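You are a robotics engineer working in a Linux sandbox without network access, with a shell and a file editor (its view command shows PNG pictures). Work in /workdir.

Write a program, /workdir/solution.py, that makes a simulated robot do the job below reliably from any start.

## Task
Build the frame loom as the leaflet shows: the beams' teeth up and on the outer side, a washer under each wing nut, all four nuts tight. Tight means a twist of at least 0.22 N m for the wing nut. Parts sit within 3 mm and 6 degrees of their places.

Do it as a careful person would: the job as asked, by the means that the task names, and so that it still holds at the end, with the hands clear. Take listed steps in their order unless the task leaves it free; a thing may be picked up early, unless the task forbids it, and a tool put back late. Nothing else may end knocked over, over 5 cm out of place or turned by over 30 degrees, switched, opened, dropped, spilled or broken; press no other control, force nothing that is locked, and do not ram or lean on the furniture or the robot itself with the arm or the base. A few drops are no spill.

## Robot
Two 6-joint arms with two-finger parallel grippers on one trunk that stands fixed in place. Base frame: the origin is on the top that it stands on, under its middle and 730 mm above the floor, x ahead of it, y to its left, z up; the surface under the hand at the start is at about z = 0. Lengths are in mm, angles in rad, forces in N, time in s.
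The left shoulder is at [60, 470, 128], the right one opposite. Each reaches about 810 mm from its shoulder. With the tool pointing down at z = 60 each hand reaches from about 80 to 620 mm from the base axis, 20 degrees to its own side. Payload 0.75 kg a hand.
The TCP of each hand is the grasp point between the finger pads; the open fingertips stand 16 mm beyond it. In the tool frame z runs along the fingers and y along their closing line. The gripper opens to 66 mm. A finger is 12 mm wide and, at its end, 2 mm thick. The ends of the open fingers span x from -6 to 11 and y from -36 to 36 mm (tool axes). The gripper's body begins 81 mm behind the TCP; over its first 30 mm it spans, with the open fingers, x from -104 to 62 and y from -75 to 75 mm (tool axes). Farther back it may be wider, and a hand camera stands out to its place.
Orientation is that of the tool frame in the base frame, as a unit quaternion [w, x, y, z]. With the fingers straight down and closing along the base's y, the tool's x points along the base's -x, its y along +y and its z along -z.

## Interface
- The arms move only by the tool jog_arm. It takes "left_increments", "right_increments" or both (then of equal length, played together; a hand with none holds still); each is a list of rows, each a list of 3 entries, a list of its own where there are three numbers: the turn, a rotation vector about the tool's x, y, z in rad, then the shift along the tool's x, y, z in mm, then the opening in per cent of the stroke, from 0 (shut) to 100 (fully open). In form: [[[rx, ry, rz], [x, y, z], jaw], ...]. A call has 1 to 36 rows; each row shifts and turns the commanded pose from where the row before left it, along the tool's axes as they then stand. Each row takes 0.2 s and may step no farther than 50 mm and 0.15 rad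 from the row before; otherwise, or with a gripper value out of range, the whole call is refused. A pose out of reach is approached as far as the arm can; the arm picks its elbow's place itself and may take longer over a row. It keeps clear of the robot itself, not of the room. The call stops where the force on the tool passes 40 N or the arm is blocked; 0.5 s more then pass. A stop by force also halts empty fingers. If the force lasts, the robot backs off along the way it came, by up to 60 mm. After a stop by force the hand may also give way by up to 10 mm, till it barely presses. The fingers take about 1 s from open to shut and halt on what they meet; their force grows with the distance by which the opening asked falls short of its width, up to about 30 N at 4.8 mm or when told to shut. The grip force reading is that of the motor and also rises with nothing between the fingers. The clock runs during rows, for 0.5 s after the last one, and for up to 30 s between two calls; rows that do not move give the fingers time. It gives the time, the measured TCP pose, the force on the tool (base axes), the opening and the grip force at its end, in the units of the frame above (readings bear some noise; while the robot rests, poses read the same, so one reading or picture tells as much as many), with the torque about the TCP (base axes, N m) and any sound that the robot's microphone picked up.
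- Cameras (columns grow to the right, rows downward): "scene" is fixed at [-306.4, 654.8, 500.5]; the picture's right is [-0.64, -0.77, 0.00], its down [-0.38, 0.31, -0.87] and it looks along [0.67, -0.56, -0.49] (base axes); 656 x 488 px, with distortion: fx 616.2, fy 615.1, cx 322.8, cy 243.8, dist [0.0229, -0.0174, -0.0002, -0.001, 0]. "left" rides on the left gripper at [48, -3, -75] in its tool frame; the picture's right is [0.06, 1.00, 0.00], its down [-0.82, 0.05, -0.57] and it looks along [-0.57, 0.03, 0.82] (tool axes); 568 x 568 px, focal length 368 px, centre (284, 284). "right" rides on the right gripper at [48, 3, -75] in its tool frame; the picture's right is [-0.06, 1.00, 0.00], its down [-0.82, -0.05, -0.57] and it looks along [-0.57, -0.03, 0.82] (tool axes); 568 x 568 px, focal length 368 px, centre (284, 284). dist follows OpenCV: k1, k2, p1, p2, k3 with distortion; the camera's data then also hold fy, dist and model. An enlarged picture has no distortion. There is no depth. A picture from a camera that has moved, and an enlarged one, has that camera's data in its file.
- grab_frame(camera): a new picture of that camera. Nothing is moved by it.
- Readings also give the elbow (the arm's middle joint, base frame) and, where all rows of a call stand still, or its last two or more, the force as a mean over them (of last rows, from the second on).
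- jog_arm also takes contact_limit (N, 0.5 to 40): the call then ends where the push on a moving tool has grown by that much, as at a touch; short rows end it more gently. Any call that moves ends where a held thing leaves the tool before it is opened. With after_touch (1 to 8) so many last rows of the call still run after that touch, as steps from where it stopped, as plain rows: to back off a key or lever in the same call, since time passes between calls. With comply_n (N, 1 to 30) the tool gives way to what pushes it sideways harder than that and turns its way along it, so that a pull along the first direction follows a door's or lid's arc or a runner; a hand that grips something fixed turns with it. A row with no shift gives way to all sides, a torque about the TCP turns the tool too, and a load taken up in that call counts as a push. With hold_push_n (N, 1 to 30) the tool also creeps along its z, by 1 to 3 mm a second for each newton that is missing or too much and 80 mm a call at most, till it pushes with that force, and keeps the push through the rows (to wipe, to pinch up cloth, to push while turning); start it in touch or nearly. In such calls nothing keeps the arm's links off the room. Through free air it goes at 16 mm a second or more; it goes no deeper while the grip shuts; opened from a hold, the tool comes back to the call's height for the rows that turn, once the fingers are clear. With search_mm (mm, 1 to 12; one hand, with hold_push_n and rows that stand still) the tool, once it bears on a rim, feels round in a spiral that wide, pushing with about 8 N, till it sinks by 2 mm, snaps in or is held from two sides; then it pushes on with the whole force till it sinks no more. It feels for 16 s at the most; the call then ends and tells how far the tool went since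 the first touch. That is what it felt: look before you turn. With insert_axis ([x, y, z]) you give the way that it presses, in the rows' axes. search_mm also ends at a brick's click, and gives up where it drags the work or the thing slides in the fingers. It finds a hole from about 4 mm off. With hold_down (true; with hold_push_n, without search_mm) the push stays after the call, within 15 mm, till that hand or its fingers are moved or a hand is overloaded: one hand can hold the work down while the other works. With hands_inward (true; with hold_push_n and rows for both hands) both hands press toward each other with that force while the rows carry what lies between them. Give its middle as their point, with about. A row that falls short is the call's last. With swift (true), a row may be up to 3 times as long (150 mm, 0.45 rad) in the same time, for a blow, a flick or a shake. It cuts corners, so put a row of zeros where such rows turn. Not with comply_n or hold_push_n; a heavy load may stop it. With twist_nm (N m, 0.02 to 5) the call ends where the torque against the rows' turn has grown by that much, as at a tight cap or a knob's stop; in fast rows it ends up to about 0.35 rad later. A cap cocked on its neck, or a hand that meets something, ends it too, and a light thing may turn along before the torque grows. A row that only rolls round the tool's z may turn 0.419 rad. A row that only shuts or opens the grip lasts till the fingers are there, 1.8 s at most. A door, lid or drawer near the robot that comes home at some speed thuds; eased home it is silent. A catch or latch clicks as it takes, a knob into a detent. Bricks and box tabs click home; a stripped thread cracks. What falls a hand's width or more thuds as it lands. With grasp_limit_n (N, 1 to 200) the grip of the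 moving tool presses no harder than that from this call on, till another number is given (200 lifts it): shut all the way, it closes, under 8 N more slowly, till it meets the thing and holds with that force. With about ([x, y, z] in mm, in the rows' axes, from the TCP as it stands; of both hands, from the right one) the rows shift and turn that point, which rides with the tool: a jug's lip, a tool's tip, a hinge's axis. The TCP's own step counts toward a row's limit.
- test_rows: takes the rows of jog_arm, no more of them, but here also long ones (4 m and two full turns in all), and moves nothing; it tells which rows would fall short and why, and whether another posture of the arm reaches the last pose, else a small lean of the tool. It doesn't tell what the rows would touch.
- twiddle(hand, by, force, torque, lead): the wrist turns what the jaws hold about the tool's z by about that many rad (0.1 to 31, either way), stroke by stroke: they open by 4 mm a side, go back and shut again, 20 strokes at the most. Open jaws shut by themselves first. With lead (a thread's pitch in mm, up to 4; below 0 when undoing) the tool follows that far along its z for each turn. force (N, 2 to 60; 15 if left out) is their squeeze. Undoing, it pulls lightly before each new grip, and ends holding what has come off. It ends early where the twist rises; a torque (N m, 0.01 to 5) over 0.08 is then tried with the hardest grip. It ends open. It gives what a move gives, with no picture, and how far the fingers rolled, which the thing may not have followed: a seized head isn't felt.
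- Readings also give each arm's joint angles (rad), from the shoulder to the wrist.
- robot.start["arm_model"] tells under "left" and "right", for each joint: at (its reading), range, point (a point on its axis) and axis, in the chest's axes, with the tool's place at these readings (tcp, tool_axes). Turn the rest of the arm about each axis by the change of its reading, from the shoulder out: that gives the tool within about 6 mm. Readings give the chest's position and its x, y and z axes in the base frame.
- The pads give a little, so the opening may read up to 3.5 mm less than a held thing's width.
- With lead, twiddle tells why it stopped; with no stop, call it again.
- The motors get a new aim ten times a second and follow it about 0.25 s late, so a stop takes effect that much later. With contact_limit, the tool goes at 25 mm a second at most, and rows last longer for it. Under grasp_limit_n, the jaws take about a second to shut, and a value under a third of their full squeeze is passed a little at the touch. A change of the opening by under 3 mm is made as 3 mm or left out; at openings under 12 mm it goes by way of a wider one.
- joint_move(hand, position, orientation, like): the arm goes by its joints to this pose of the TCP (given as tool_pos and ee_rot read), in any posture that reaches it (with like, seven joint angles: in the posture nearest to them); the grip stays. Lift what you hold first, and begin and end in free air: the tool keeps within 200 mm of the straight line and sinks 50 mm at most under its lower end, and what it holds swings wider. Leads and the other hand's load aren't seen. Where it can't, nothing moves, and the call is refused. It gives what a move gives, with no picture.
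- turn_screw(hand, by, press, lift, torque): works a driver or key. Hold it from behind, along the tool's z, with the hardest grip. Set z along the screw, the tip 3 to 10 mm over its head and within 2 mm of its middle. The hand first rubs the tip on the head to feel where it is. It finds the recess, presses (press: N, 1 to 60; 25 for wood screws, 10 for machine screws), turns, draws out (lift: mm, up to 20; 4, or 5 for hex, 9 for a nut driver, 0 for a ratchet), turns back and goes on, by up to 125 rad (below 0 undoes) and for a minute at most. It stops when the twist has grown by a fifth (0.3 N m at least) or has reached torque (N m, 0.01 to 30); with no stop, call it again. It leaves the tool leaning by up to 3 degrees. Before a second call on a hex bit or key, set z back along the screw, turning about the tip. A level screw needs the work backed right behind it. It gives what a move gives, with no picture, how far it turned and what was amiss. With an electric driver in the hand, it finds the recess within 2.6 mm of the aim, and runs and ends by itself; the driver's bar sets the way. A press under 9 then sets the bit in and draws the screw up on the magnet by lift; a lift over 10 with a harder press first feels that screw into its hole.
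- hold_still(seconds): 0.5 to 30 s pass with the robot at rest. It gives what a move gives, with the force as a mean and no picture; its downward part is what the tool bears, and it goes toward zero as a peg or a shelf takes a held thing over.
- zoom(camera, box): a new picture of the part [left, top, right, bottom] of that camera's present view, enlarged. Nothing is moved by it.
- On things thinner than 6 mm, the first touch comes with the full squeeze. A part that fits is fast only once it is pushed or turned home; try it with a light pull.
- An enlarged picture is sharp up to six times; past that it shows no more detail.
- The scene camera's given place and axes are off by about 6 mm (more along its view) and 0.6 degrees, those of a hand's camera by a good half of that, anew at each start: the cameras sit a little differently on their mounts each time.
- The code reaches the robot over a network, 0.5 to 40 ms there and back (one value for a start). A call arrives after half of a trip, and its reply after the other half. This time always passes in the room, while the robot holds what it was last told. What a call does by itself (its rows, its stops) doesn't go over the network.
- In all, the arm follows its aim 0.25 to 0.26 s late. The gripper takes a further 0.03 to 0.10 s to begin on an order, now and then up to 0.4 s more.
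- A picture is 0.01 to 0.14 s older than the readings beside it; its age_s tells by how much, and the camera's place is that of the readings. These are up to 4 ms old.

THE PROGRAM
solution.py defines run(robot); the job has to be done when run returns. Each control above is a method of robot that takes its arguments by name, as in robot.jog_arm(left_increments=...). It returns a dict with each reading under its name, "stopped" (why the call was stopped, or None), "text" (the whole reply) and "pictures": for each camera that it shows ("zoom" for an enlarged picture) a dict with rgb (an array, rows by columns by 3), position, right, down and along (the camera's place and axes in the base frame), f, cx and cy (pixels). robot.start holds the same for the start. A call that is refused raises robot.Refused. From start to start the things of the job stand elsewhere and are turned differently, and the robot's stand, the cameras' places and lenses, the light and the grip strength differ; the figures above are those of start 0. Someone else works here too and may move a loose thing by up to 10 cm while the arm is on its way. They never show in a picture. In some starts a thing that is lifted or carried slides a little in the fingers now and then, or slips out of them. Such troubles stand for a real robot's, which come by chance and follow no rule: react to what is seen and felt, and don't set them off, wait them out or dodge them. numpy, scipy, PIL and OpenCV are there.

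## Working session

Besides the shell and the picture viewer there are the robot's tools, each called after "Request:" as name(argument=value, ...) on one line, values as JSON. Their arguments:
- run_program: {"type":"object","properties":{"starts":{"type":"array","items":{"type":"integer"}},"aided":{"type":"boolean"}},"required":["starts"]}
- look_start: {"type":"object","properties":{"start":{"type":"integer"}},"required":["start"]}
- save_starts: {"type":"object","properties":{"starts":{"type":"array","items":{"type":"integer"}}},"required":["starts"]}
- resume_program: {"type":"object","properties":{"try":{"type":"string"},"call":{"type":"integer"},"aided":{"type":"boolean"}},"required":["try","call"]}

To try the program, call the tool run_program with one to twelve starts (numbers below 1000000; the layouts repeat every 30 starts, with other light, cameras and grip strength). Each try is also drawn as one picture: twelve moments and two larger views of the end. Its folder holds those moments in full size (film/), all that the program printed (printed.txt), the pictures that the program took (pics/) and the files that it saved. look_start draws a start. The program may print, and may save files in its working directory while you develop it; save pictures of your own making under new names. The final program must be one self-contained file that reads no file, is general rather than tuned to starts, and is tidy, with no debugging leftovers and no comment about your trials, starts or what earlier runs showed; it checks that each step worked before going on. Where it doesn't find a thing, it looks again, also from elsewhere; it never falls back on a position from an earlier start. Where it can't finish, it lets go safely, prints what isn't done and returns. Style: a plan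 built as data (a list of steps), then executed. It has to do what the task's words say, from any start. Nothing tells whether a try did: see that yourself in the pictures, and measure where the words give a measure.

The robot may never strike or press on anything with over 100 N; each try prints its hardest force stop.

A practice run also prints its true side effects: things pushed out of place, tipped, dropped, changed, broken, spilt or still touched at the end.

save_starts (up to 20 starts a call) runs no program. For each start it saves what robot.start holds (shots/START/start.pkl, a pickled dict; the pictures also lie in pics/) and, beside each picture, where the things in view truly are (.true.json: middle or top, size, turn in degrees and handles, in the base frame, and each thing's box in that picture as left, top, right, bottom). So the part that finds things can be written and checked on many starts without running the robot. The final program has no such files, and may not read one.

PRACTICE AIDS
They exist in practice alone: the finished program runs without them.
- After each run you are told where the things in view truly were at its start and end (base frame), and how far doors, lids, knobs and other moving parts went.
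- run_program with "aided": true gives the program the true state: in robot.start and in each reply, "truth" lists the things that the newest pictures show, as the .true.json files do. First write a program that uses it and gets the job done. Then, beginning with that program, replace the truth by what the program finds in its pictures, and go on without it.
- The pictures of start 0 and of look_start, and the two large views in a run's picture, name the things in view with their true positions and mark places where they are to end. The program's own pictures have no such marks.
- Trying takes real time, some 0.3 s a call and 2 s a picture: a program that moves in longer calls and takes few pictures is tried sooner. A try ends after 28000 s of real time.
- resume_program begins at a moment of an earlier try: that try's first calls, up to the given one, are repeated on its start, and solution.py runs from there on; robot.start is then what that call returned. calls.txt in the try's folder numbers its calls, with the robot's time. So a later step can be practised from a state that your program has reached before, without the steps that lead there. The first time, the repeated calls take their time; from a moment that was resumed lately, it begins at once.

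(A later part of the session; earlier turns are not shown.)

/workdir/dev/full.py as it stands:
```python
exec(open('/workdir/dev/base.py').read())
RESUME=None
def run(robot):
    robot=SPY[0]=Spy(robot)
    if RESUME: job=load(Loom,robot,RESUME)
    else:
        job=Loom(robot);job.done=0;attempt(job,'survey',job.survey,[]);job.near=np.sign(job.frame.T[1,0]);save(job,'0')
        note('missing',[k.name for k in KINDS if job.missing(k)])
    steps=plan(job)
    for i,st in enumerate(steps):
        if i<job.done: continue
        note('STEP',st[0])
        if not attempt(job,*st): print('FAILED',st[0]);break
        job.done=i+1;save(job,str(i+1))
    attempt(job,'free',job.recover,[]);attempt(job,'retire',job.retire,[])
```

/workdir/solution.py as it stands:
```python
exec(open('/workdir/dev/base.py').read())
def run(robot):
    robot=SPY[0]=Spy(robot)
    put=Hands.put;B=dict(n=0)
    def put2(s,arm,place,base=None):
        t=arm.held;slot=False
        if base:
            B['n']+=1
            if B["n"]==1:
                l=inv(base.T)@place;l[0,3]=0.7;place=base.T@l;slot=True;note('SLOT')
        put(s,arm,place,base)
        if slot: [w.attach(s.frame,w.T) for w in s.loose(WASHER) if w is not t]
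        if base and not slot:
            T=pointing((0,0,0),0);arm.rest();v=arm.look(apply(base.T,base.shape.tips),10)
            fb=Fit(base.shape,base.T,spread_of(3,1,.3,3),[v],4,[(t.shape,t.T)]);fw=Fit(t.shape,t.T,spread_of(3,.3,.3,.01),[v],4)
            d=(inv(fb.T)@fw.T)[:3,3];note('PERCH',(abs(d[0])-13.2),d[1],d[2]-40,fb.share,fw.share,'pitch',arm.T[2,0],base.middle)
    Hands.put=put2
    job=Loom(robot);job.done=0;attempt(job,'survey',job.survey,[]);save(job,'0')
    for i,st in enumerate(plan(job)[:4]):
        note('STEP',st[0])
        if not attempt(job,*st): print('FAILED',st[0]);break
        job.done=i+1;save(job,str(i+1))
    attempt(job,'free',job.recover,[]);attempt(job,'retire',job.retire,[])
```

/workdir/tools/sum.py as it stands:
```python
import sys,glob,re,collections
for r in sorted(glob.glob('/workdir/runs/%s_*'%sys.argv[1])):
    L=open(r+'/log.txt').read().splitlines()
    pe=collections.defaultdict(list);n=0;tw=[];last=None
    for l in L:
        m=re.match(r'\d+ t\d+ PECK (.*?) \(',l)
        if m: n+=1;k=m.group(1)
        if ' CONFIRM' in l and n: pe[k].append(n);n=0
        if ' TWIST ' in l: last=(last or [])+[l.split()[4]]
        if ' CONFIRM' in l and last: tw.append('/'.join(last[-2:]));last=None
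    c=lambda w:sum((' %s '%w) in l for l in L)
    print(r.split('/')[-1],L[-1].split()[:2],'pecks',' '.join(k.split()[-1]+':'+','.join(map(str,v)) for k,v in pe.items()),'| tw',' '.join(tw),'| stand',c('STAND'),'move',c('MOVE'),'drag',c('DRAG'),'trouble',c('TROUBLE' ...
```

```bash
cd /workdir; for s in 134 82 86 84; do echo == $s; sed -n '/SLOT/,$p' runs/050_start$s/log.txt | grep -E "SLOT|TIP|MOVE|STAND|DRAG|TROUBLE|found|CONFIRM|PERCH|CLEAR" | cut -c1-150; done
```

```text
== 134
209 t322 SLOT
245 t368 found washer (123.1 -6.1 29.2|35.0 19.7 -117.3) 0.75 0.59 114 True [-5.24 -3.57 -12.71] 
245 t368 TROUBLE washer 1 the washer is not where it was 
245 t368 MOVE heddle block right [127.96 -3.13 21.86] -> (270.0 -6.0 0.0|-0.0 -0.0 61.0)
288 t423 found washer (269.3 -4.4 31.0|26.4 13.7 -122.9) 0.75 0.62 86 True [3.38 5.41 3.74] 
288 t423 TIP washer [270.88 -6.86 20.00]
400 t561 found washer (259.0 -53.2 25.9|-35.5 2.0 170.0) 0.87 0.84 109 True [-10.37 -48.83 -5.10] 
400 t561 TIP washer [257.47 -54.87 20.00]
435 t606 found washer (254.1 -27.9 -0.0|0.0 0.1 -42.8) 0.99 0.98 97 False [-4.88 25.33 -25.93] 
435 t606 TIP washer [257.83 -6.11 20.00]
440 t611 found heddle block (258.4 -6.9 1.8|-4.4 -1.3 31.4) 0.86 0.80 150 True [0.62 -0.79 1.82] 
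441 t611 found washer (253.6 -29.0 0.0|-0.1 0.1 71.9) 0.98 0.97 182 False [-0.46 -1.11 0.01] 
441 t611 TROUBLE washer 1 the heddle block is not where it was 
444 t614 TIP washer [257.61 -5.55 21.76]
471 t646 found washer (253.2 -29.3 -0.0|0.0 0.0 -52.4) 0.85 0.84 106 False [-0.48 -0.27 -0.01] 
498 t676 CONFIRM washer True (-0.1 -0.3 -0.2|0.0 0.1 0.0) 36.00
== 82
244 t351 SLOT
282 t406 found washer (113.7 23.0 27.4|14.1 23.9 -60.1) 0.72 0.70 147 True [1.33 0.30 -12.79] 
282 t406 TROUBLE washer 1 the washer is not where it was 
282 t406 MOVE heddle block left [112.85 22.19 20.21] -> (270.0 -42.0 0.0|0.0 -0.0 136.9)
307 t441 found washer (266.6 -39.2 24.0|0.0 0.1 -12.6) 0.83 0.81 100 False [-2.56 1.76 -3.21] 
307 t441 TIP washer [268.31 -41.74 20.00]
346 t489 found washer (221.4 -31.4 29.6|-21.6 63.6 33.2) 0.74 0.74 73 True [-45.13 7.85 5.58] 
346 t489 TIP washer [221.61 -30.38 20.00]
375 t530 found washer (252.1 -29.5 -0.0|-0.0 0.1 47.9) 0.98 0.97 135 False [30.68 1.83 -29.58] 
375 t530 MOVE heddle block right [269.71 -53.01 20.00] -> (210.0 -30.0 0.0|0.0 -0.0 75.9)
424 t594 CONFIRM washer True (-0.0 -0.4 -0.3|-0.4 -0.4 0.0) 36.00
438 t623 found wing nut (300.0 -143.2 -0.0|1.3 -3.0 177.3) 0.84 0.83 27 False [-0.03 0.37 0.01] 
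== 86
222 t319 SLOT
258 t362 found washer (129.5 64.1 25.2|-0.0 0.1 22.5) 0.70 0.68 138 False [-0.09 -1.25 -16.00] 
258 t362 TROUBLE washer 1 the washer is not where it was 
258 t362 MOVE heddle block left [130.26 65.23 21.24] -> (270.0 6.0 0.0|-0.0 0.0 137.1)
298 t398 found washer (267.3 13.0 41.0|12.6 21.4 -60.2) 0.73 0.63 77 True [-1.07 7.29 17.02] 
306 t417 found washer (270.9 5.7 31.0|-40.7 38.5 86.6) 0.71 0.70 75 True [3.58 -7.29 -10.05] 
306 t417 TROUBLE washer 1 the washer is not where it was 
306 t417 TIP washer [269.56 6.24 20.00]
342 t460 found washer (221.8 17.8 32.0|-56.6 66.0 66.4) 0.71 0.62 75 True [-49.10 12.11 0.99] 
342 t460 TIP washer [221.73 17.91 20.00]
391 t525 found washer (270.1 18.8 31.6|-55.8 56.7 75.9) 0.73 0.70 76 True [48.38 1.02 -0.40] 
391 t525 TIP washer [270.17 17.66 20.00]
436 t593 found washer (222.6 17.7 30.4|-42.6 38.8 88.3) 0.77 0.76 98 True [-47.53 -1.11 -1.16] 
436 t593 MOVE heddle block right [223.08 18.32 20.00] -> (282.0 6.0 0.0|-0.0 0.0 104.8)
457 t620 MOVE washer right [222.55 18.33 30.89] -> (233.4 6.0 6.9|0.0 50.0 0.0)
463 t652 found washer (284.9 6.7 25.7|20.2 20.6 -87.4) 0.91 0.88 169 True [62.24 -11.02 -4.72] 
463 t652 TROUBLE washer 1 the washer is not where it was 
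466 t655 TIP washer [282.72 6.79 20.00]
493 t691 found washer (234.6 17.7 28.4|19.8 19.3 -89.7) 0.90 0.89 81 True [-50.22 11.05 2.69] 
493 t691 TIP washer [234.41 17.21 20.00]
520 t725 found washer (282.7 17.5 29.2|-46.3 43.9 84.5) 0.91 0.91 96 True [48.12 -0.24 0.85] 
520 t725 TIP washer [282.71 18.48 20.00]
549 t764 found washer (234.4 17.8 28.6|20.1 19.4 -90.5) 0.93 0.93 80 True [-48.33 0.28 -0.63] 
549 t764 TIP washer [233.67 17.43 20.00]
588 t814 found washer (202.8 6.0 0.6|2.3 5.8 -42.4) 1.00 1.00 118 True [-31.59 -11.78 -28.01] 
615 t850 CONFIRM washer True (0.0 -0.6 -0.5|0.2 0.5 0.0) 36.00
== 84
237 t342 SLOT
274 t386 found washer (270.4 -18.1 24.8|-0.0 0.1 4.6) 0.75 0.76 142 False [0.50 0.32 -16.00] 
274 t386 TROUBLE washer 1 the washer is not where it was 
274 t386 MOVE heddle block right [270.44 -18.88 20.81] -> (318.0 -30.0 0.0|0.0 -0.0 82.5)
356 t487 found washer (318.2 -29.9 24.0|0.0 0.0 -77.5) 0.96 0.95 99 False [0.07 -0.07 0.00] 
356 t487 TIP washer [317.56 -30.22 20.00]
441 t586 found washer (340.5 -33.8 -0.0|-0.0 0.0 62.5) 0.89 0.82 110 False [22.29 -3.92 -24.00] 
468 t618 PERCH 0.71 0.73 -0.68 0.94 0.92 pitch -0.06 [282.63 -16.87 20.79]
497 t658 CONFIRM washer True (0.3 0.2 -0.2|-0.0 0.1 0.0) 36.00
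```

```bash
cd /workdir && cp dev/full.py solution.py
```

```text
(no output)
```

Request:
run_program(starts=[87,88,89,90,91,92,93,94,95,96,97,98])

```text
start 87: the program ran to its end; ended at 1627 s after 1211 calls; force stops 0; side effects: none; picture: runs/051_start87/film.png
truly, at the start (base frame, mm): loom frame middle [405.0, 107.0, 23.0], turned -93.0 degrees; warp beam middle [382.0, 308.0, 12.0], turned -87.0 degrees; warp beam middle [417.0, 385.0, 12.0], turned -90.0 degrees; washer middle [352.0, -124.0, 17.0], turned 82.0 degrees; washer middle [395.0, -129.0, 17.0], turned 82.0 degrees; washer middle [439.0, -135.0, 17.0], turned 82.0 degrees; washer middle [482.0, -141.0, 17.0], turned 82.0 degrees; heddle block middle [206.0, 43.0, 20.0], turned 151.0 degrees; heddle block middle [269.0, -185.0, 20.0], turned -4.0 degrees; heddle bar middle [397.0, 479.0, 12.0], turned 68.0 degrees; lease stick middle [123.0, 131.0, 5.0], turned 110.0 degrees; wing nut middle [143.0, -99.0, 7.0], turned 27.0 degrees; wing nut middle [204.0, -24.0, 7.0], turned -51.0 degrees; wing nut middle [283.0, -87.0, 7.0], turned 158.0 degrees; parts board middle [413.0, -164.0, 8.0], turned -98.0 degrees; leaflet middle [632.0, 106.0, 133.0], turned -91.0 degrees
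truly, at the end (base frame, mm): loom frame middle [340.0, 220.0, 23.0], turned -97.0 degrees; warp beam middle [356.0, 350.0, 31.0], turned 83.0 degrees; warp beam middle [323.0, 91.0, 31.0], turned -97.0 degrees; washer middle [272.0, 360.0, 37.0], turned 22.0 degrees; washer middle [440.0, 338.0, 37.0], turned 142.0 degrees; washer middle [240.0, 102.0, 37.0], turned -39.0 degrees; washer middle [408.0, 81.0, 37.0], turned -3.0 degrees; heddle block middle [252.0, 206.0, 40.0], turned -97.0 degrees; heddle block middle [421.0, 185.0, 40.0], turned 83.0 degrees; heddle bar middle [335.0, 196.0, 52.0], turned 83.0 degrees; lease stick middle [347.0, 280.0, 25.0], turned 83.0 degrees; wing nut middle [239.0, 102.0, 46.0], turned 23.0 degrees; wing nut middle [272.0, 360.0, 46.0], turned -38.0 degrees; wing nut middle [408.0, 81.0, 46.0], turned -110.0 degrees; wing nut middle [440.0, 338.0, 47.0], turned 57.0 degrees; kit box left lid wing middle [259.0, -546.0, 2.0], turned to 0.0 degrees (shut 90.0, open 0.0)
truly, parts that move: kit box lid flap turns from 90 (shut) to 0 (open) degrees: 0 at the start, 0 to 0 on the way, 0 at the end; kit box left lid wing turns from 90 (shut) to 0 (open) degrees: 0 at the start, 0 to 0 on the way, 0 at the end; kit box lid turns from 90 (shut) to 0 (open) degrees: 0 at the start, 0 to 0 on the way, 0 at the end
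wing nut 2: the wing nut does not lie as it seemed to

start 88: the program ran to its end; ended at 1785 s after 1254 calls; force stops 0; side effects: none; picture: runs/051_start88/film.png
truly, at the start (base frame, mm): loom frame middle [401.0, 101.0, 23.0], turned -95.0 degrees; warp beam middle [359.0, 303.0, 12.0], turned -91.0 degrees; warp beam middle [525.0, 375.0, 12.0], turned -81.0 degrees; washer middle [331.0, -137.0, 17.0], turned 94.0 degrees; washer middle [375.0, -135.0, 17.0], turned 94.0 degrees; washer middle [419.0, -132.0, 17.0], turned 94.0 degrees; washer middle [463.0, -129.0, 17.0], turned 94.0 degrees; heddle block middle [166.0, -24.0, 20.0], turned 33.0 degrees; heddle block middle [273.0, -280.0, 20.0], turned 83.0 degrees; heddle bar middle [362.0, 455.0, 12.0], turned -79.0 degrees; lease stick middle [173.0, 162.0, 5.0], turned 84.0 degrees; wing nut middle [306.0, -183.0, 7.0], turned -153.0 degrees; wing nut middle [177.0, -121.0, 7.0], turned -141.0 degrees; wing nut middle [524.0, -205.0, 7.0], turned -101.0 degrees; wing nut middle [205.0, -238.0, 7.0], turned 58.0 degrees; parts board middle [399.0, -165.0, 8.0], turned -86.0 degrees
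truly, at the end (base frame, mm): loom frame middle [310.0, 187.0, 23.0], turned -97.0 degrees; warp beam middle [326.0, 315.0, 31.0], turned 83.0 degrees; warp beam middle [294.0, 57.0, 31.0], turned -97.0 degrees; washer middle [410.0, 305.0, 37.0], turned 144.0 degrees; washer middle [210.0, 68.0, 37.0], turned -38.0 degrees; washer middle [379.0, 48.0, 37.0], turned -37.0 degrees; heddle block middle [223.0, 172.0, 40.0], turned 83.0 degrees; heddle block middle [392.0, 151.0, 40.0], turned -97.0 degrees; heddle bar middle [307.0, 162.0, 52.0], turned -97.0 degrees; lease stick middle [318.0, 246.0, 25.0], turned 83.0 degrees; wing nut middle [411.0, 305.0, 46.0], turned 54.0 degrees; wing nut middle [242.0, 326.0, 46.0], turned 142.0 degrees; wing nut middle [379.0, 47.0, 46.0], turned -155.0 degrees; wing nut middle [210.0, 68.0, 46.0], turned -157.0 degrees; kit box left lid wing middle [260.0, -546.0, 2.0], turned to 0.0 degrees (shut 90.0, open 0.0); kit box lid flap middle [370.0, -458.0, 2.0], turned to 0.0 degrees (shut 90.0, open 0.0)
truly, parts that move: kit box lid flap turns from 90 (shut) to 0 (open) degrees: 0 at the start, 0 to 0 on the way, 0 at the end; kit box lid turns from 90 (shut) to 0 (open) degrees: 0 at the start, 0 to 0 on the way, 0 at the end; kit box left lid wing turns from 90 (shut) to 0 (open) degrees: 0 at the start, 0 to 0 on the way, 0 at the end
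wing nut 3: stopped in row 1 (right hand): the held thing left the tool; the commanded pose is now the measured one
wing nut 4: stopped in row 2 (left hand): the held thing left the tool; the commanded pose is now the measured one

start 89: the program ran to its end; ended at 1629 s after 1216 calls; force stops 0; side effects: none; picture: runs/051_start89/film.png
truly, at the start (base frame, mm): loom frame middle [382.0, 93.0, 23.0], turned -95.0 degrees; warp beam middle [390.0, 290.0, 12.0], turned -88.0 degrees; warp beam middle [379.0, 483.0, 12.0], turned -84.0 degrees; washer middle [296.0, -143.0, 17.0], turned 101.0 degrees; washer middle [339.0, -134.0, 17.0], turned 101.0 degrees; washer middle [382.0, -126.0, 17.0], turned 101.0 degrees; washer middle [425.0, -117.0, 17.0], turned 101.0 degrees; heddle block middle [89.0, 57.0, 20.0], turned 166.0 degrees; heddle block middle [184.0, -157.0, 20.0], turned -61.0 degrees; heddle bar middle [390.0, 355.0, 12.0], turned 95.0 degrees; lease stick middle [130.0, 182.0, 5.0], turned -107.0 degrees; wing nut middle [223.0, 57.0, 7.0], turned 135.0 degrees; wing nut middle [573.0, -179.0, 7.0], turned 18.0 degrees; wing nut middle [232.0, -18.0, 7.0], turned -107.0 degrees; parts board middle [367.0, -161.0, 8.0], turned -79.0 degrees; leaflet middle [634.0, 127.0, 133.0], turned -89.0 degrees
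truly, at the end (base frame, mm): loom frame middle [356.0, 233.0, 23.0], turned -97.0 degrees; warp beam middle [372.0, 362.0, 31.0], turned 83.0 degrees; warp beam middle [340.0, 104.0, 31.0], turned -97.0 degrees; washer middle [287.0, 372.0, 37.0], turned 1.0 degrees; washer middle [455.0, 352.0, 37.0], turned -38.0 degrees; washer middle [257.0, 114.0, 37.0], turned 141.0 degrees; washer middle [426.0, 94.0, 37.0], turned 174.0 degrees; heddle block middle [268.0, 218.0, 40.0], turned -97.0 degrees; heddle block middle [438.0, 198.0, 40.0], turned 83.0 degrees; heddle bar middle [353.0, 208.0, 52.0], turned 83.0 degrees; lease stick middle [363.0, 292.0, 25.0], turned 83.0 degrees; wing nut middle [287.0, 372.0, 47.0], turned -5.0 degrees; wing nut middle [425.0, 94.0, 47.0], turned -118.0 degrees; wing nut middle [257.0, 114.0, 46.0], turned 24.0 degrees; wing nut middle [456.0, 352.0, 46.0], turned -98.0 degrees; kit box left lid wing middle [259.0, -546.0, 2.0], turned to 0.0 degrees (shut 90.0, open 0.0)
truly, parts that move: kit box lid flap turns from 90 (shut) to 0 (open) degrees: 0 at the start, 0 to 0 on the way, 0 at the end; kit box left lid wing turns from 90 (shut) to 0 (open) degrees: 0 at the start, 0 to 0 on the way, 0 at the end; kit box lid turns from 90 (shut) to 0 (open) degrees: 0 at the start, 0 to 0 on the way, 0 at the end
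first warp beam: stopped in row 16 (left hand): the held thing left the tool; the commanded pose is now the measured one

start 90: the program ran to its end; ended at 1891 s after 1320 calls; force stops 0; side effects: none; picture: runs/051_start90/film.png
truly, at the start (base frame, mm): loom frame middle [405.0, 100.0, 23.0], turned -92.0 degrees; warp beam middle [321.0, 314.0, 12.0], turned -90.0 degrees; warp beam middle [390.0, 371.0, 12.0], turned -90.0 degrees; washer middle [353.0, -147.0, 17.0], turned 94.0 degrees; washer middle [397.0, -144.0, 17.0], turned 94.0 degrees; washer middle [441.0, -141.0, 17.0], turned 94.0 degrees; washer middle [485.0, -138.0, 17.0], turned 94.0 degrees; heddle block middle [164.0, 61.0, 20.0], turned 94.0 degrees; heddle block middle [343.0, -306.0, 20.0], turned 170.0 degrees; heddle bar middle [331.0, 468.0, 12.0], turned 92.0 degrees; lease stick middle [141.0, 253.0, 5.0], turned -85.0 degrees; wing nut middle [204.0, -230.0, 7.0], turned 175.0 degrees; wing nut middle [548.0, -191.0, 7.0], turned -97.0 degrees; wing nut middle [275.0, -212.0, 7.0], turned 120.0 degrees; wing nut middle [249.0, 9.0, 7.0], turned 92.0 degrees; parts board middle [421.0, -174.0, 8.0], turned -86.0 degrees
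truly, at the end (base frame, mm): loom frame middle [358.0, 229.0, 23.0], turned -92.0 degrees; warp beam middle [362.0, 358.0, 31.0], turned 88.0 degrees; warp beam middle [353.0, 99.0, 31.0], turned -92.0 degrees; washer middle [438.0, 96.0, 37.0], turned -24.0 degrees; heddle block middle [272.0, 207.0, 40.0], turned 88.0 degrees; heddle block middle [442.0, 201.0, 40.0], turned -92.0 degrees; heddle bar middle [355.0, 204.0, 52.0], turned 88.0 degrees; lease stick middle [361.0, 289.0, 25.0], turned 88.0 degrees; wing nut middle [438.0, 96.0, 47.0], turned -120.0 degrees; wing nut middle [268.0, 102.0, 47.0], turned -147.0 degrees; wing nut middle [278.0, 362.0, 47.0], turned 156.0 degrees; kit box left lid wing middle [259.0, -546.0, 2.0], turned to 0.0 degrees (shut 90.0, open 0.0); kit box lid flap middle [370.0, -458.0, 2.0], turned to 0.0 degrees (shut 90.0, open 0.0); kit box lid middle [370.0, -549.0, 2.0], turned to 0.0 degrees (shut 90.0, open 0.0); kit box left back ear middle [249.0, -646.0, 2.0], turned to 0.0 degrees (shut 90.0, open 0.0); kit box back wall middle [370.0, -645.0, 2.0], turned to -0.0 degrees (shut 90.0, open 0.0)
truly, parts that move: kit box left lid wing turns from 90 (shut) to 0 (open) degrees: 0 at the start, 0 to 0 on the way, 0 at the end; kit box lid flap turns from 90 (shut) to 0 (open) degrees: 0 at the start, 0 to 0 on the way, 0 at the end; kit box lid turns from 90 (shut) to 0 (open) degrees: 0 at the start, 0 to 0 on the way, 0 at the end; kit box left back ear turns from 90 (shut) to 0 (open) degrees: 0 at the start, 0 to 0 on the way, 0 at the end; kit box back wall turns from 90 (shut) to 0 (open) degrees: -0 at the start, -0 to -0 on the way, -0 at the end
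wing nut 2: the wing nut does not lie as it seemed to
wing nut 2: stopped in row 2 (right hand): the held thing left the tool; the commanded pose is now the measured one
wing nut 3: the wing nut does not lie as it seemed to
wing nut 3: the fingers missed the wing nut
wing nut 3: the wing nut is not where it was
wing nut 3: stopped in row 1 (right hand): the held thing left the tool; the commanded pose is now the measured one
wing nut 4: the fingers missed the wing nut on its bolt

start 91: the program ran to its end; ended at 1656 s after 1233 calls; force stops 0; side effects: none; picture: runs/051_start91/film.png
truly, at the start (base frame, mm): loom frame middle [372.0, 113.0, 23.0], turned -94.0 degrees; warp beam middle [399.0, 312.0, 12.0], turned -87.0 degrees; warp beam middle [502.0, 377.0, 12.0], turned 83.0 degrees; washer middle [344.0, -128.0, 17.0], turned 90.0 degrees; washer middle [388.0, -128.0, 17.0], turned 90.0 degrees; washer middle [432.0, -128.0, 17.0], turned 90.0 degrees; washer middle [476.0, -128.0, 17.0], turned 90.0 degrees; heddle block middle [202.0, -67.0, 20.0], turned 84.0 degrees; heddle block middle [199.0, 17.0, 20.0], turned -13.0 degrees; heddle bar middle [358.0, 477.0, 12.0], turned 66.0 degrees; lease stick middle [122.0, 204.0, 5.0], turned 164.0 degrees; wing nut middle [296.0, -124.0, 7.0], turned -48.0 degrees; wing nut middle [389.0, -75.0, 7.0], turned 178.0 degrees; wing nut middle [254.0, -219.0, 7.0], turned 10.0 degrees; wing nut middle [189.0, -174.0, 7.0], turned -7.0 degrees; parts board middle [410.0, -160.0, 8.0], turned -90.0 degrees
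truly, at the end (base frame, mm): loom frame middle [334.0, 200.0, 23.0], turned -98.0 degrees; warp beam middle [352.0, 329.0, 31.0], turned 82.0 degrees; warp beam middle [317.0, 71.0, 31.0], turned -98.0 degrees; washer middle [233.0, 83.0, 37.0], turned -38.0 degrees; washer middle [400.0, 60.0, 37.0], turned 17.0 degrees; heddle block middle [415.0, 164.0, 40.0], turned -98.0 degrees; heddle block middle [247.0, 187.0, 40.0], turned 82.0 degrees; heddle bar middle [329.0, 176.0, 52.0], turned 82.0 degrees; lease stick middle [343.0, 259.0, 25.0], turned -98.0 degrees; wing nut middle [436.0, 317.0, 47.0], turned 60.0 degrees; wing nut middle [268.0, 340.0, 47.0], turned -35.0 degrees; wing nut middle [401.0, 59.0, 47.0], turned -125.0 degrees; wing nut middle [232.0, 82.0, 47.0], turned 25.0 degrees; kit box left lid wing middle [260.0, -546.0, 2.0], turned to 0.0 degrees (shut 90.0, open 0.0); kit box lid flap middle [370.0, -458.0, 2.0], turned to 0.0 degrees (shut 90.0, open 0.0); kit box lid middle [370.0, -549.0, 2.0], turned to 0.0 degrees (shut 90.0, open 0.0)
truly, parts that move: kit box lid flap turns from 90 (shut) to 0 (open) degrees: 0 at the start, 0 to 0 on the way, 0 at the end; kit box lid turns from 90 (shut) to 0 (open) degrees: 0 at the start, 0 to 0 on the way, 0 at the end; kit box left lid wing turns from 90 (shut) to 0 (open) degrees: 0 at the start, 0 to 0 on the way, 0 at the end
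wing nut 2: the wing nut is not where it was

start 92: the program ran to its end; ended at 1705 s after 1285 calls; force stops 0; side effects: none; picture: runs/051_start92/film.png
truly, at the start (base frame, mm): loom frame middle [388.0, 82.0, 23.0], turned -94.0 degrees; warp beam middle [391.0, 291.0, 12.0], turned -82.0 degrees; warp beam middle [415.0, 367.0, 12.0], turned -87.0 degrees; washer middle [344.0, -128.0, 17.0], turned 90.0 degrees; washer middle [388.0, -128.0, 17.0], turned 90.0 degrees; washer middle [432.0, -128.0, 17.0], turned 90.0 degrees; washer middle [476.0, -128.0, 17.0], turned 90.0 degrees; heddle block middle [201.0, -178.0, 20.0], turned -124.0 degrees; heddle block middle [239.0, 174.0, 20.0], turned -73.0 degrees; heddle bar middle [470.0, 463.0, 12.0], turned -113.0 degrees; lease stick middle [107.0, 163.0, 5.0], turned -126.0 degrees; wing nut middle [279.0, -261.0, 7.0], turned -147.0 degrees; wing nut middle [197.0, -107.0, 7.0], turned 58.0 degrees; wing nut middle [168.0, -55.0, 7.0], turned -119.0 degrees; parts board middle [410.0, -160.0, 8.0], turned -90.0 degrees; leaflet middle [632.0, 83.0, 133.0], turned -87.0 degrees
truly, at the end (base frame, mm): loom frame middle [303.0, 189.0, 23.0], turned -97.0 degrees; warp beam middle [318.0, 318.0, 31.0], turned 83.0 degrees; warp beam middle [288.0, 60.0, 31.0], turned -97.0 degrees; washer middle [235.0, 328.0, 37.0], turned 23.0 degrees; washer middle [403.0, 307.0, 37.0], turned 167.0 degrees; washer middle [203.0, 70.0, 37.0], turned -36.0 degrees; washer middle [372.0, 50.0, 37.0], turned -40.0 degrees; heddle block middle [384.0, 153.0, 40.0], turned -97.0 degrees; heddle block middle [215.0, 174.0, 40.0], turned 83.0 degrees; heddle bar middle [298.0, 164.0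, 52.0], turned -97.0 degrees; lease stick middle [310.0, 248.0, 25.0], turned 83.0 degrees; wing nut middle [403.0, 308.0, 47.0], turned 147.0 degrees; wing nut middle [234.0, 328.0, 47.0], turned 144.0 degrees; wing nut middle [203.0, 70.0, 47.0], turned -153.0 degrees; wing nut middle [372.0, 50.0, 46.0], turned 20.0 degrees; kit box left lid wing middle [259.0, -546.0, 2.0], turned to 0.0 degrees (shut 90.0, open 0.0)
truly, parts that move: kit box lid flap turns from 90 (shut) to 0 (open) degrees: 0 at the start, 0 to 0 on the way, 0 at the end; kit box left lid wing turns from 90 (shut) to 0 (open) degrees: 0 at the start, 0 to 0 on the way, 0 at the end; kit box lid turns from 90 (shut) to 0 (open) degrees: 0 at the start, 0 to 0 on the way, 0 at the end
wing nut 2: the wing nut does not lie as it seemed to
wing nut 4: the wing nut does not lie as it seemed to

start 93: the program ran to its end; ended at 1607 s after 1200 calls; force stops 0; side effects: none; picture: runs/051_start93/film.png
truly, at the start (base frame, mm): loom frame middle [382.0, 146.0, 23.0], turned 91.0 degrees; warp beam middle [419.0, 359.0, 12.0], turned -93.0 degrees; warp beam middle [452.0, 433.0, 12.0], turned -88.0 degrees; washer middle [344.0, -78.0, 17.0], turned 90.0 degrees; washer middle [388.0, -78.0, 17.0], turned 90.0 degrees; washer middle [432.0, -78.0, 17.0], turned 90.0 degrees; washer middle [476.0, -78.0, 17.0], turned 90.0 degrees; heddle block middle [195.0, 66.0, 20.0], turned 38.0 degrees; heddle block middle [141.0, -48.0, 20.0], turned -164.0 degrees; heddle bar middle [366.0, 518.0, 12.0], turned 97.0 degrees; lease stick middle [172.0, 229.0, 5.0], turned 41.0 degrees; wing nut middle [285.0, -109.0, 7.0], turned 116.0 degrees; wing nut middle [239.0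, -208.0, 7.0], turned 6.0 degrees; wing nut middle [533.0, -174.0, 7.0], turned -149.0 degrees; wing nut middle [290.0, -175.0, 7.0], turned 98.0 degrees; parts board middle [410.0, -110.0, 8.0], turned -90.0 degrees
truly, at the end (base frame, mm): loom frame middle [357.0, 235.0, 23.0], turned 87.0 degrees; warp beam middle [362.0, 364.0, 31.0], turned 87.0 degrees; warp beam middle [350.0, 105.0, 31.0], turned -93.0 degrees; washer middle [435.0, 101.0, 37.0], turned -3.0 degrees; washer middle [265.0, 109.0, 37.0], turned -24.0 degrees; washer middle [278.0, 368.0, 37.0], turned -152.0 degrees; heddle block middle [443.0, 255.0, 40.0], turned 87.0 degrees; heddle block middle [273.0, 264.0, 40.0], turned -93.0 degrees; heddle bar middle [356.0, 259.0, 52.0], turned 87.0 degrees; lease stick middle [353.0, 175.0, 25.0], turned 87.0 degrees; wing nut middle [435.0, 101.0, 47.0], turned -147.0 degrees; wing nut middle [278.0, 368.0, 47.0], turned 179.0 degrees; wing nut middle [448.0, 360.0, 47.0], turned 89.0 degrees; wing nut middle [265.0, 109.0, 47.0], turned -151.0 degrees; kit box left lid wing middle [259.0, -496.0, 2.0], turned to 0.0 degrees (shut 90.0, open 0.0); kit box lid middle [370.0, -499.0, 2.0], turned to 0.0 degrees (shut 90.0, open 0.0)
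truly, parts that move: kit box left lid wing turns from 90 (shut) to 0 (open) degrees: 0 at the start, 0 to 0 on the way, 0 at the end; kit box lid turns from 90 (shut) to 0 (open) degrees: 0 at the start, 0 to 0 on the way, 0 at the end; kit box lid flap turns from 90 (shut) to 0 (open) degrees: 0 at the start, 0 to 0 on the way, 0 at the end; kit box back wall turns from 90 (shut) to 0 (open) degrees: -0 at the start, -0 to -0 on the way, -0 at the end

start 94: the program ran to its end; ended at 1768 s after 1315 calls; force stops 0; side effects: none; picture: runs/051_start94/film.png
truly, at the start (base frame, mm): loom frame middle [367.0, 141.0, 23.0], turned -89.0 degrees; warp beam middle [242.0, 344.0, 12.0], turned -89.0 degrees; warp beam middle [348.0, 420.0, 12.0], turned -84.0 degrees; washer middle [310.0, -109.0, 17.0], turned 85.0 degrees; washer middle [354.0, -113.0, 17.0], turned 85.0 degrees; washer middle [398.0, -116.0, 17.0], turned 85.0 degrees; washer middle [442.0, -120.0, 17.0], turned 85.0 degrees; heddle block middle [81.0, -110.0, 20.0], turned -106.0 degrees; heddle block middle [180.0, -82.0, 20.0], turned -72.0 degrees; heddle bar middle [304.0, 499.0, 12.0], turned -95.0 degrees; lease stick middle [133.0, 82.0, 5.0], turned -82.0 degrees; wing nut middle [232.0, -56.0, 7.0], turned 87.0 degrees; wing nut middle [211.0, 4.0, 7.0], turned -149.0 degrees; wing nut middle [373.0, -197.0, 15.0], turned -171.0 degrees; wing nut middle [250.0, -203.0, 7.0], turned -67.0 degrees; parts board middle [373.0, -146.0, 8.0], turned -95.0 degrees
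truly, at the end (base frame, mm): loom frame middle [306.0, 189.0, 23.0], turned -101.0 degrees; warp beam middle [331.0, 317.0, 31.0], turned 79.0 degrees; warp beam middle [281.0, 62.0, 31.0], turned -101.0 degrees; washer middle [364.0, 46.0, 37.0], turned 14.0 degrees; washer middle [248.0, 333.0, 37.0], turned 18.0 degrees; washer middle [414.0, 300.0, 37.0], turned -40.0 degrees; washer middle [198.0, 78.0, 37.0], turned -40.0 degrees; heddle block middle [385.0, 149.0, 40.0], turned 79.0 degrees; heddle block middle [218.0, 182.0, 40.0], turned -101.0 degrees; heddle bar middle [300.0, 165.0, 52.0], turned -101.0 degrees; lease stick middle [317.0, 248.0, 25.0], turned -101.0 degrees; wing nut middle [414.0, 301.0, 47.0], turned 81.0 degrees; wing nut middle [247.0, 333.0, 47.0], turned -37.0 degrees; wing nut middle [364.0, 46.0, 46.0], turned -134.0 degrees; wing nut middle [197.0, 78.0, 46.0], turned -161.0 degrees; kit box left lid wing middle [209.0, -496.0, 2.0], turned to 0.0 degrees (shut 90.0, open 0.0)
truly, parts that move: kit box lid flap turns from 90 (shut) to 0 (open) degrees: 0 at the start, 0 to 0 on the way, 0 at the end; kit box left lid wing turns from 90 (shut) to 0 (open) degrees: 0 at the start, 0 to 0 on the way, 0 at the end; kit box back wall turns from 90 (shut) to 0 (open) degrees: -0 at the start, -0 to -0 on the way, -0 at the end
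washer 1: the way leads out of reach
washer 4: the washer is not where it was
wing nut 2: the fingers missed the wing nut on its bolt
wing nut 4: the wing nut does not lie as it seemed to
wing nut 4: the fingers missed the wing nut on its bolt

start 95: the program ran to its end; ended at 1830 s after 1403 calls; force stops 0; side effects: none; picture: runs/051_start95/film.png
truly, at the start (base frame, mm): loom frame middle [379.0, 117.0, 23.0], turned 85.0 degrees; warp beam middle [391.0, 346.0, 12.0], turned 100.0 degrees; warp beam middle [223.0, 201.0, 12.0], turned -174.0 degrees; washer middle [322.0, -119.0, 17.0], turned 75.0 degrees; washer middle [364.0, -131.0, 17.0], turned 75.0 degrees; washer middle [407.0, -142.0, 17.0], turned 75.0 degrees; washer middle [449.0, -153.0, 17.0], turned 75.0 degrees; heddle block middle [208.0, -67.0, 20.0], turned 163.0 degrees; heddle block middle [618.0, -169.0, 20.0], turned -81.0 degrees; heddle bar middle [394.0, 474.0, 12.0], turned 124.0 degrees; lease stick middle [121.0, 195.0, 5.0], turned 1.0 degrees; wing nut middle [149.0, 9.0, 7.0], turned -41.0 degrees; wing nut middle [141.0, -80.0, 7.0], turned 132.0 degrees; wing nut middle [501.0, -248.0, 7.0], turned 36.0 degrees; parts board middle [377.0, -167.0, 8.0], turned -105.0 degrees; leaflet middle [618.0, 99.0, 133.0], turned -88.0 degrees
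truly, at the end (base frame, mm): loom frame middle [338.0, 208.0, 23.0], turned 80.0 degrees; warp beam middle [317.0, 80.0, 31.0], turned -100.0 degrees; warp beam middle [360.0, 335.0, 31.0], turned 80.0 degrees; washer middle [400.0, 65.0, 37.0], turned 119.0 degrees; washer middle [233.0, 94.0, 37.0], turned 145.0 degrees; washer middle [276.0, 350.0, 37.0], turned 24.0 degrees; heddle block middle [426.0, 218.0, 40.0], turned -100.0 degrees; heddle block middle [258.0, 246.0, 40.0], turned -100.0 degrees; heddle bar middle [342.0, 232.0, 52.0], turned 80.0 degrees; lease stick middle [328.0, 149.0, 25.0], turned 80.0 degrees; wing nut middle [233.0, 94.0, 46.0], turned 20.0 degrees; wing nut middle [276.0, 350.0, 46.0], turned 139.0 degrees; wing nut middle [400.0, 65.0, 47.0], turned -150.0 degrees; wing nut middle [444.0, 322.0, 46.0], turned -129.0 degrees; kit box left lid wing middle [260.0, -546.0, 2.0], turned to 0.0 degrees (shut 90.0, open 0.0); kit box lid flap middle [370.0, -458.0, 2.0], turned to 0.0 degrees (shut 90.0, open 0.0)
truly, parts that move: kit box lid flap turns from 90 (shut) to 0 (open) degrees: 0 at the start, 0 to 0 on the way, 0 at the end; kit box lid turns from 90 (shut) to 0 (open) degrees: 0 at the start, 0 to 0 on the way, 0 at the end; kit box right lid wing turns from 90 (shut) to 0 (open) degrees: 0 at the start, 0 to 0 on the way, 0 at the end; kit box left lid wing turns from 90 (shut) to 0 (open) degrees: 0 at the start, 0 to 0 on the way, 0 at the end
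wing nut 1: the fingers missed the wing nut on its bolt
wing nut 3: the wing nut does not lie as it seemed to
wing nut 4: there is no free way to a place
wing nut 4: there is no free way to a place
wing nut 4: there is no room to take the wing nut
wing nut 4: there is no room to take the wing nut
wing nut 4: the fingers missed the wing nut

start 96: the program ran to its end; ended at 1783 s after 1322 calls; force stops 0; side effects: none; picture: runs/051_start96/film.png
truly, at the start (base frame, mm): loom frame middle [353.0, 128.0, 23.0], turned -96.0 degrees; warp beam middle [372.0, 321.0, 12.0], turned -90.0 degrees; warp beam middle [390.0, 371.0, 12.0], turned -90.0 degrees; washer middle [344.0, -129.0, 17.0], turned 87.0 degrees; washer middle [388.0, -132.0, 17.0], turned 87.0 degrees; washer middle [431.0, -134.0, 17.0], turned 87.0 degrees; washer middle [475.0, -136.0, 17.0], turned 87.0 degrees; heddle block middle [225.0, -263.0, 20.0], turned -5.0 degrees; heddle block middle [254.0, -83.0, 20.0], turned -156.0 degrees; heddle bar middle [462.0, 443.0, 12.0], turned 89.0 degrees; lease stick middle [116.0, 188.0, 5.0], turned -152.0 degrees; wing nut middle [146.0, -10.0, 7.0], turned 76.0 degrees; wing nut middle [185.0, 51.0, 7.0], turned -80.0 degrees; wing nut middle [299.0, -242.0, 7.0], turned 53.0 degrees; wing nut middle [363.0, -271.0, 7.0], turned 160.0 degrees; parts board middle [408.0, -165.0, 8.0], turned -93.0 degrees
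truly, at the end (base frame, mm): loom frame middle [296.0, 167.0, 23.0], turned -75.0 degrees; warp beam middle [263.0, 293.0, 31.0], turned 104.0 degrees; warp beam middle [328.0, 41.0, 31.0], turned -75.0 degrees; washer middle [410.0, 63.0, 37.0], turned 67.0 degrees; heddle block middle [384.0, 164.0, 40.0], turned 104.0 degrees; heddle block middle [219.0, 121.0, 40.0], turned 104.0 degrees; heddle bar middle [301.0, 142.0, 52.0], turned 104.0 degrees; lease stick middle [281.0, 225.0, 25.0], turned 104.0 degrees; wing nut middle [345.0, 314.0, 46.0], turned 163.0 degrees; wing nut middle [181.0, 271.0, 47.0], turned -44.0 degrees; wing nut middle [246.0, 20.0, 47.0], turned 17.0 degrees; wing nut middle [410.0, 62.0, 46.0], turned -138.0 degrees; kit box left lid wing middle [259.0, -546.0, 2.0], turned to 0.0 degrees (shut 90.0, open 0.0); kit box lid flap middle [370.0, -458.0, 2.0], turned to 0.0 degrees (shut 90.0, open 0.0); kit box lid middle [370.0, -549.0, 2.0], turned to 0.0 degrees (shut 90.0, open 0.0); kit box left back ear middle [249.0, -646.0, 2.0], turned to 0.0 degrees (shut 90.0, open 0.0)
truly, parts that move: kit box left lid wing turns from 90 (shut) to 0 (open) degrees: 0 at the start, 0 to 0 on the way, 0 at the end; kit box lid flap turns from 90 (shut) to 0 (open) degrees: 0 at the start, 0 to 0 on the way, 0 at the end; kit box lid turns from 90 (shut) to 0 (open) degrees: 0 at the start, 0 to 0 on the way, 0 at the end; kit box left back ear turns from 90 (shut) to 0 (open) degrees: 0 at the start, 0 to 0 on the way, 0 at the end
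washer 4: stopped in row 27 (left hand): the held thing left the tool; the commanded pose is now the measured one
wing nut 1: the wing nut is not where it was
wing nut 3: there is no room to take the wing nut
wing nut 4: the wing nut does not lie as it seemed to

start 97: the program ran to its end; ended at 1598 s after 1128 calls; force stops 0; side effects: none; picture: runs/051_start97/film.png
truly, at the start (base frame, mm): loom frame middle [381.0, 114.0, 23.0], turned -92.0 degrees; warp beam middle [472.0, 301.0, 12.0], turned -90.0 degrees; warp beam middle [372.0, 356.0, 12.0], turned -89.0 degrees; washer middle [344.0, -128.0, 17.0], turned 90.0 degrees; washer middle [388.0, -128.0, 17.0], turned 90.0 degrees; washer middle [432.0, -128.0, 17.0], turned 90.0 degrees; washer middle [476.0, -128.0, 17.0], turned 90.0 degrees; heddle block middle [218.0, 11.0, 20.0], turned -46.0 degrees; heddle block middle [140.0, -75.0, 20.0], turned -27.0 degrees; heddle bar middle [372.0, 424.0, 12.0], turned -84.0 degrees; lease stick middle [162.0, 278.0, 5.0], turned -164.0 degrees; wing nut middle [236.0, -138.0, 7.0], turned -19.0 degrees; wing nut middle [321.0, -81.0, 7.0], turned 171.0 degrees; wing nut middle [303.0, -137.0, 7.0], turned -86.0 degrees; parts board middle [410.0, -160.0, 8.0], turned -90.0 degrees; leaflet middle [623.0, 51.0, 133.0], turned -89.0 degrees
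truly, at the end (base frame, mm): loom frame middle [324.0, 202.0, 23.0], turned -95.0 degrees; warp beam middle [335.0, 332.0, 31.0], turned 85.0 degrees; warp beam middle [313.0, 73.0, 31.0], turned -95.0 degrees; washer middle [228.0, 81.0, 37.0], turned 137.0 degrees; washer middle [420.0, 324.0, 37.0], turned -28.0 degrees; washer middle [250.0, 339.0, 37.0], turned 26.0 degrees; washer middle [397.0, 66.0, 37.0], turned 174.0 degrees; heddle block middle [237.0, 185.0, 40.0], turned -95.0 degrees; heddle block middle [406.0, 170.0, 40.0], turned -95.0 degrees; heddle bar middle [321.0, 178.0, 52.0], turned -95.0 degrees; lease stick middle [330.0, 262.0, 25.0], turned -95.0 degrees; wing nut middle [228.0, 80.0, 47.0], turned 29.0 degrees; wing nut middle [250.0, 339.0, 46.0], turned -34.0 degrees; wing nut middle [420.0, 325.0, 46.0], turned -124.0 degrees; wing nut middle [397.0, 66.0, 46.0], turned 54.0 degrees; kit box left lid wing middle [260.0, -546.0, 2.0], turned to 0.0 degrees (shut 90.0, open 0.0)
truly, parts that move: kit box left lid wing turns from 90 (shut) to 0 (open) degrees: 0 at the start, 0 to 0 on the way, 0 at the end; kit box lid turns from 90 (shut) to 0 (open) degrees: 0 at the start, 0 to 0 on the way, 0 at the end; kit box lid flap turns from 90 (shut) to 0 (open) degrees: 0 at the start, 0 to 0 on the way, 0 at the end
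wing nut 3: the wing nut does not lie as it seemed to

start 98: the program ran to its end; ended at 1802 s after 1346 calls; force stops 0; side effects: none; picture: runs/051_start98/film.png
truly, at the start (base frame, mm): loom frame middle [389.0, 99.0, 23.0], turned -92.0 degrees; warp beam middle [230.0, 287.0, 12.0], turned -4.0 degrees; warp beam middle [424.0, 396.0, 12.0], turned -99.0 degrees; washer middle [362.0, -107.0, 17.0], turned 80.0 degrees; washer middle [405.0, -115.0, 17.0], turned 80.0 degrees; washer middle [449.0, -122.0, 17.0], turned 80.0 degrees; washer middle [492.0, -130.0, 17.0], turned 80.0 degrees; heddle block middle [225.0, -83.0, 20.0], turned 129.0 degrees; heddle block middle [217.0, -245.0, 20.0], turned 179.0 degrees; heddle bar middle [425.0, 477.0, 12.0], turned 88.0 degrees; lease stick middle [124.0, 30.0, 5.0], turned 22.0 degrees; wing nut middle [298.0, -192.0, 7.0], turned 18.0 degrees; wing nut middle [402.0, -210.0, 15.0], turned 15.0 degrees; wing nut middle [490.0, -248.0, 7.0], turned 93.0 degrees; wing nut middle [557.0, -189.0, 7.0], turned 109.0 degrees; leaflet middle [631.0, 100.0, 133.0], turned -91.0 degrees
truly, at the end (base frame, mm): loom frame middle [310.0, 183.0, 23.0], turned -108.0 degrees; warp beam middle [350.0, 307.0, 31.0], turned 72.0 degrees; warp beam middle [271.0, 60.0, 31.0], turned -108.0 degrees; washer middle [352.0, 34.0, 37.0], turned 16.0 degrees; heddle block middle [222.0, 185.0, 40.0], turned -107.0 degrees; heddle block middle [384.0, 134.0, 40.0], turned -107.0 degrees; heddle bar middle [304.0, 159.0, 52.0], turned 72.0 degrees; lease stick middle [328.0, 241.0, 25.0], turned 72.0 degrees; wing nut middle [269.0, 333.0, 47.0], turned -16.0 degrees; wing nut middle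 [352.0, 34.0, 46.0], turned -133.0 degrees; wing nut middle [190.0, 85.0, 46.0], turned -170.0 degrees; kit box left lid wing middle [260.0, -546.0, 2.0], turned to 0.0 degrees (shut 90.0, open 0.0); kit box lid flap middle [370.0, -458.0, 2.0], turned to 0.0 degrees (shut 90.0, open 0.0); kit box lid middle [370.0, -549.0, 2.0], turned to 0.0 degrees (shut 90.0, open 0.0); kit box left back ear middle [249.0, -646.0, 2.0], turned to 0.0 degrees (shut 90.0, open 0.0); kit box back wall middle [370.0, -645.0, 2.0], turned to -0.0 degrees (shut 90.0, open 0.0)
truly, parts that move: kit box left lid wing turns from 90 (shut) to 0 (open) degrees: 0 at the start, 0 to 0 on the way, 0 at the end; kit box lid flap turns from 90 (shut) to 0 (open) degrees: 0 at the start, 0 to 0 on the way, 0 at the end; kit box lid turns from 90 (shut) to 0 (open) degrees: 0 at the start, 0 to 0 on the way, 0 at the end; kit box left back ear turns from 90 (shut) to 0 (open) degrees: 0 at the start, 0 to 0 on the way, 0 at the end; kit box back wall turns from 90 (shut) to 0 (open) degrees: -0 at the start, -0 to -0 on the way, -0 at the end
washer 3: the washer does not lie well in the hand
wing nut 2: the wing nut does not lie as it seemed to
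wing nut 3: the wing nut does not lie as it seemed to
wing nut 3: stopped in row 5 (right hand): the held thing left the tool; the commanded pose is now the measured one
wing nut 3: the wing nut does not lie as it seemed to
```

```bash
cd /workdir; python3 tools/sum.py 051
```

```text
051_start87 ['1210', 't1624'] pecks beam:2,1 washer:1,3,1,1 nut:1,1,1,1 stick:1 block:1,2 bar:1 | tw 0.31/0.36 0.30/0.33 0.32/0.39 0.34/0.35 | stand 5 move 2 drag 0 trouble 1
051_start88 ['1253', 't1782'] pecks beam:1,1 washer:1,1,1,1 nut:1,1,1,1 stick:1 block:1,1 bar:1 | tw 0.36/0.41 0.33/0.31 0.31/0.39 0.32/0.35 | stand 4 move 3 drag 0 trouble 2
051_start89 ['1215', 't1626'] pecks beam:1,1 washer:1,1,1,1 nut:1,1,1,1 stick:1 block:1,2 bar:1 | tw 0.29/0.38 0.30/0.37 0.30/0.35 0.28/0.36 | stand 4 move 3 drag 0 trouble 1
051_start90 ['1319', 't1889'] pecks beam:1,1 washer:1,1,1,1 nut:1,1,1,1 stick:1 block:1,1 bar:2 | tw 0.30/0.35 0.35/0.31 0.31/0.35 0.29/0.40 | stand 8 move 4 drag 0 trouble 7
051_start91 ['1232', 't1653'] pecks beam:1,1 washer:1,1,1,1 nut:1,1,2,1 stick:1 block:1,2 bar:1 | tw 0.29/0.34 0.33/0.36 0.30/0.33 0.29/0.36 | stand 4 move 1 drag 0 trouble 1
051_start92 ['1284', 't1703'] pecks beam:1,2 washer:1,1,1,2 nut:1,1,1,1 stick:1 block:3,1 bar:1 | tw 0.32/0.38 0.33/0.35 0.33/0.35 0.34/0.35 | stand 5 move 6 drag 0 trouble 2
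051_start93 ['1199', 't1605'] pecks beam:1,2 washer:1,1,1,1 nut:2,1,1,1 stick:1 block:1,1 bar:1 | tw 0.30/0.33 0.33/0.38 0.34/0.38 0.32/0.38 | stand 4 move 0 drag 0 trouble 0
051_start94 ['1314', 't1766'] pecks beam:1,2 washer:1,1,1,1 nut:1,1,1,1 stick:1 block:1,1 bar:1 | tw 0.33/0.36 0.32/0.35 0.34/0.31 0.34/0.42 | stand 5 move 4 drag 0 trouble 5
051_start95 ['1402', 't1828'] pecks beam:1,1 washer:1,1,1,1 nut:1,1,2,1 stick:1 block:1,2 bar:1 | tw 0.31/0.34 0.33/0.43 0.31/0.36 0.32/0.37 | stand 6 move 9 drag 0 trouble 7
051_start96 ['1321', 't1780'] pecks beam:1,3 washer:1,1,1,1 nut:1,1,1,1 stick:1 block:1,1 bar:1 | tw 0.31/0.38 0.35/0.44 0.31/0.37 0.28/0.35 | stand 7 move 3 drag 0 trouble 4
051_start97 ['1127', 't1596'] pecks beam:1,1 washer:1,1,1,1 nut:1,1,1,1 stick:1 block:1,1 bar:1 | tw 0.30/0.36 0.29/0.38 0.30/0.39 0.32/0.41 | stand 5 move 1 drag 0 trouble 1
051_start98 ['1345', 't1799'] pecks beam:1,1 washer:1,1,2,1 nut:1,1,1,1 stick:1 block:2,1 bar:1 | tw 0.33/0.34 0.32/0.40 0.36/0.42 0.32/0.43 | stand 5 move 7 drag 0 trouble 5
```

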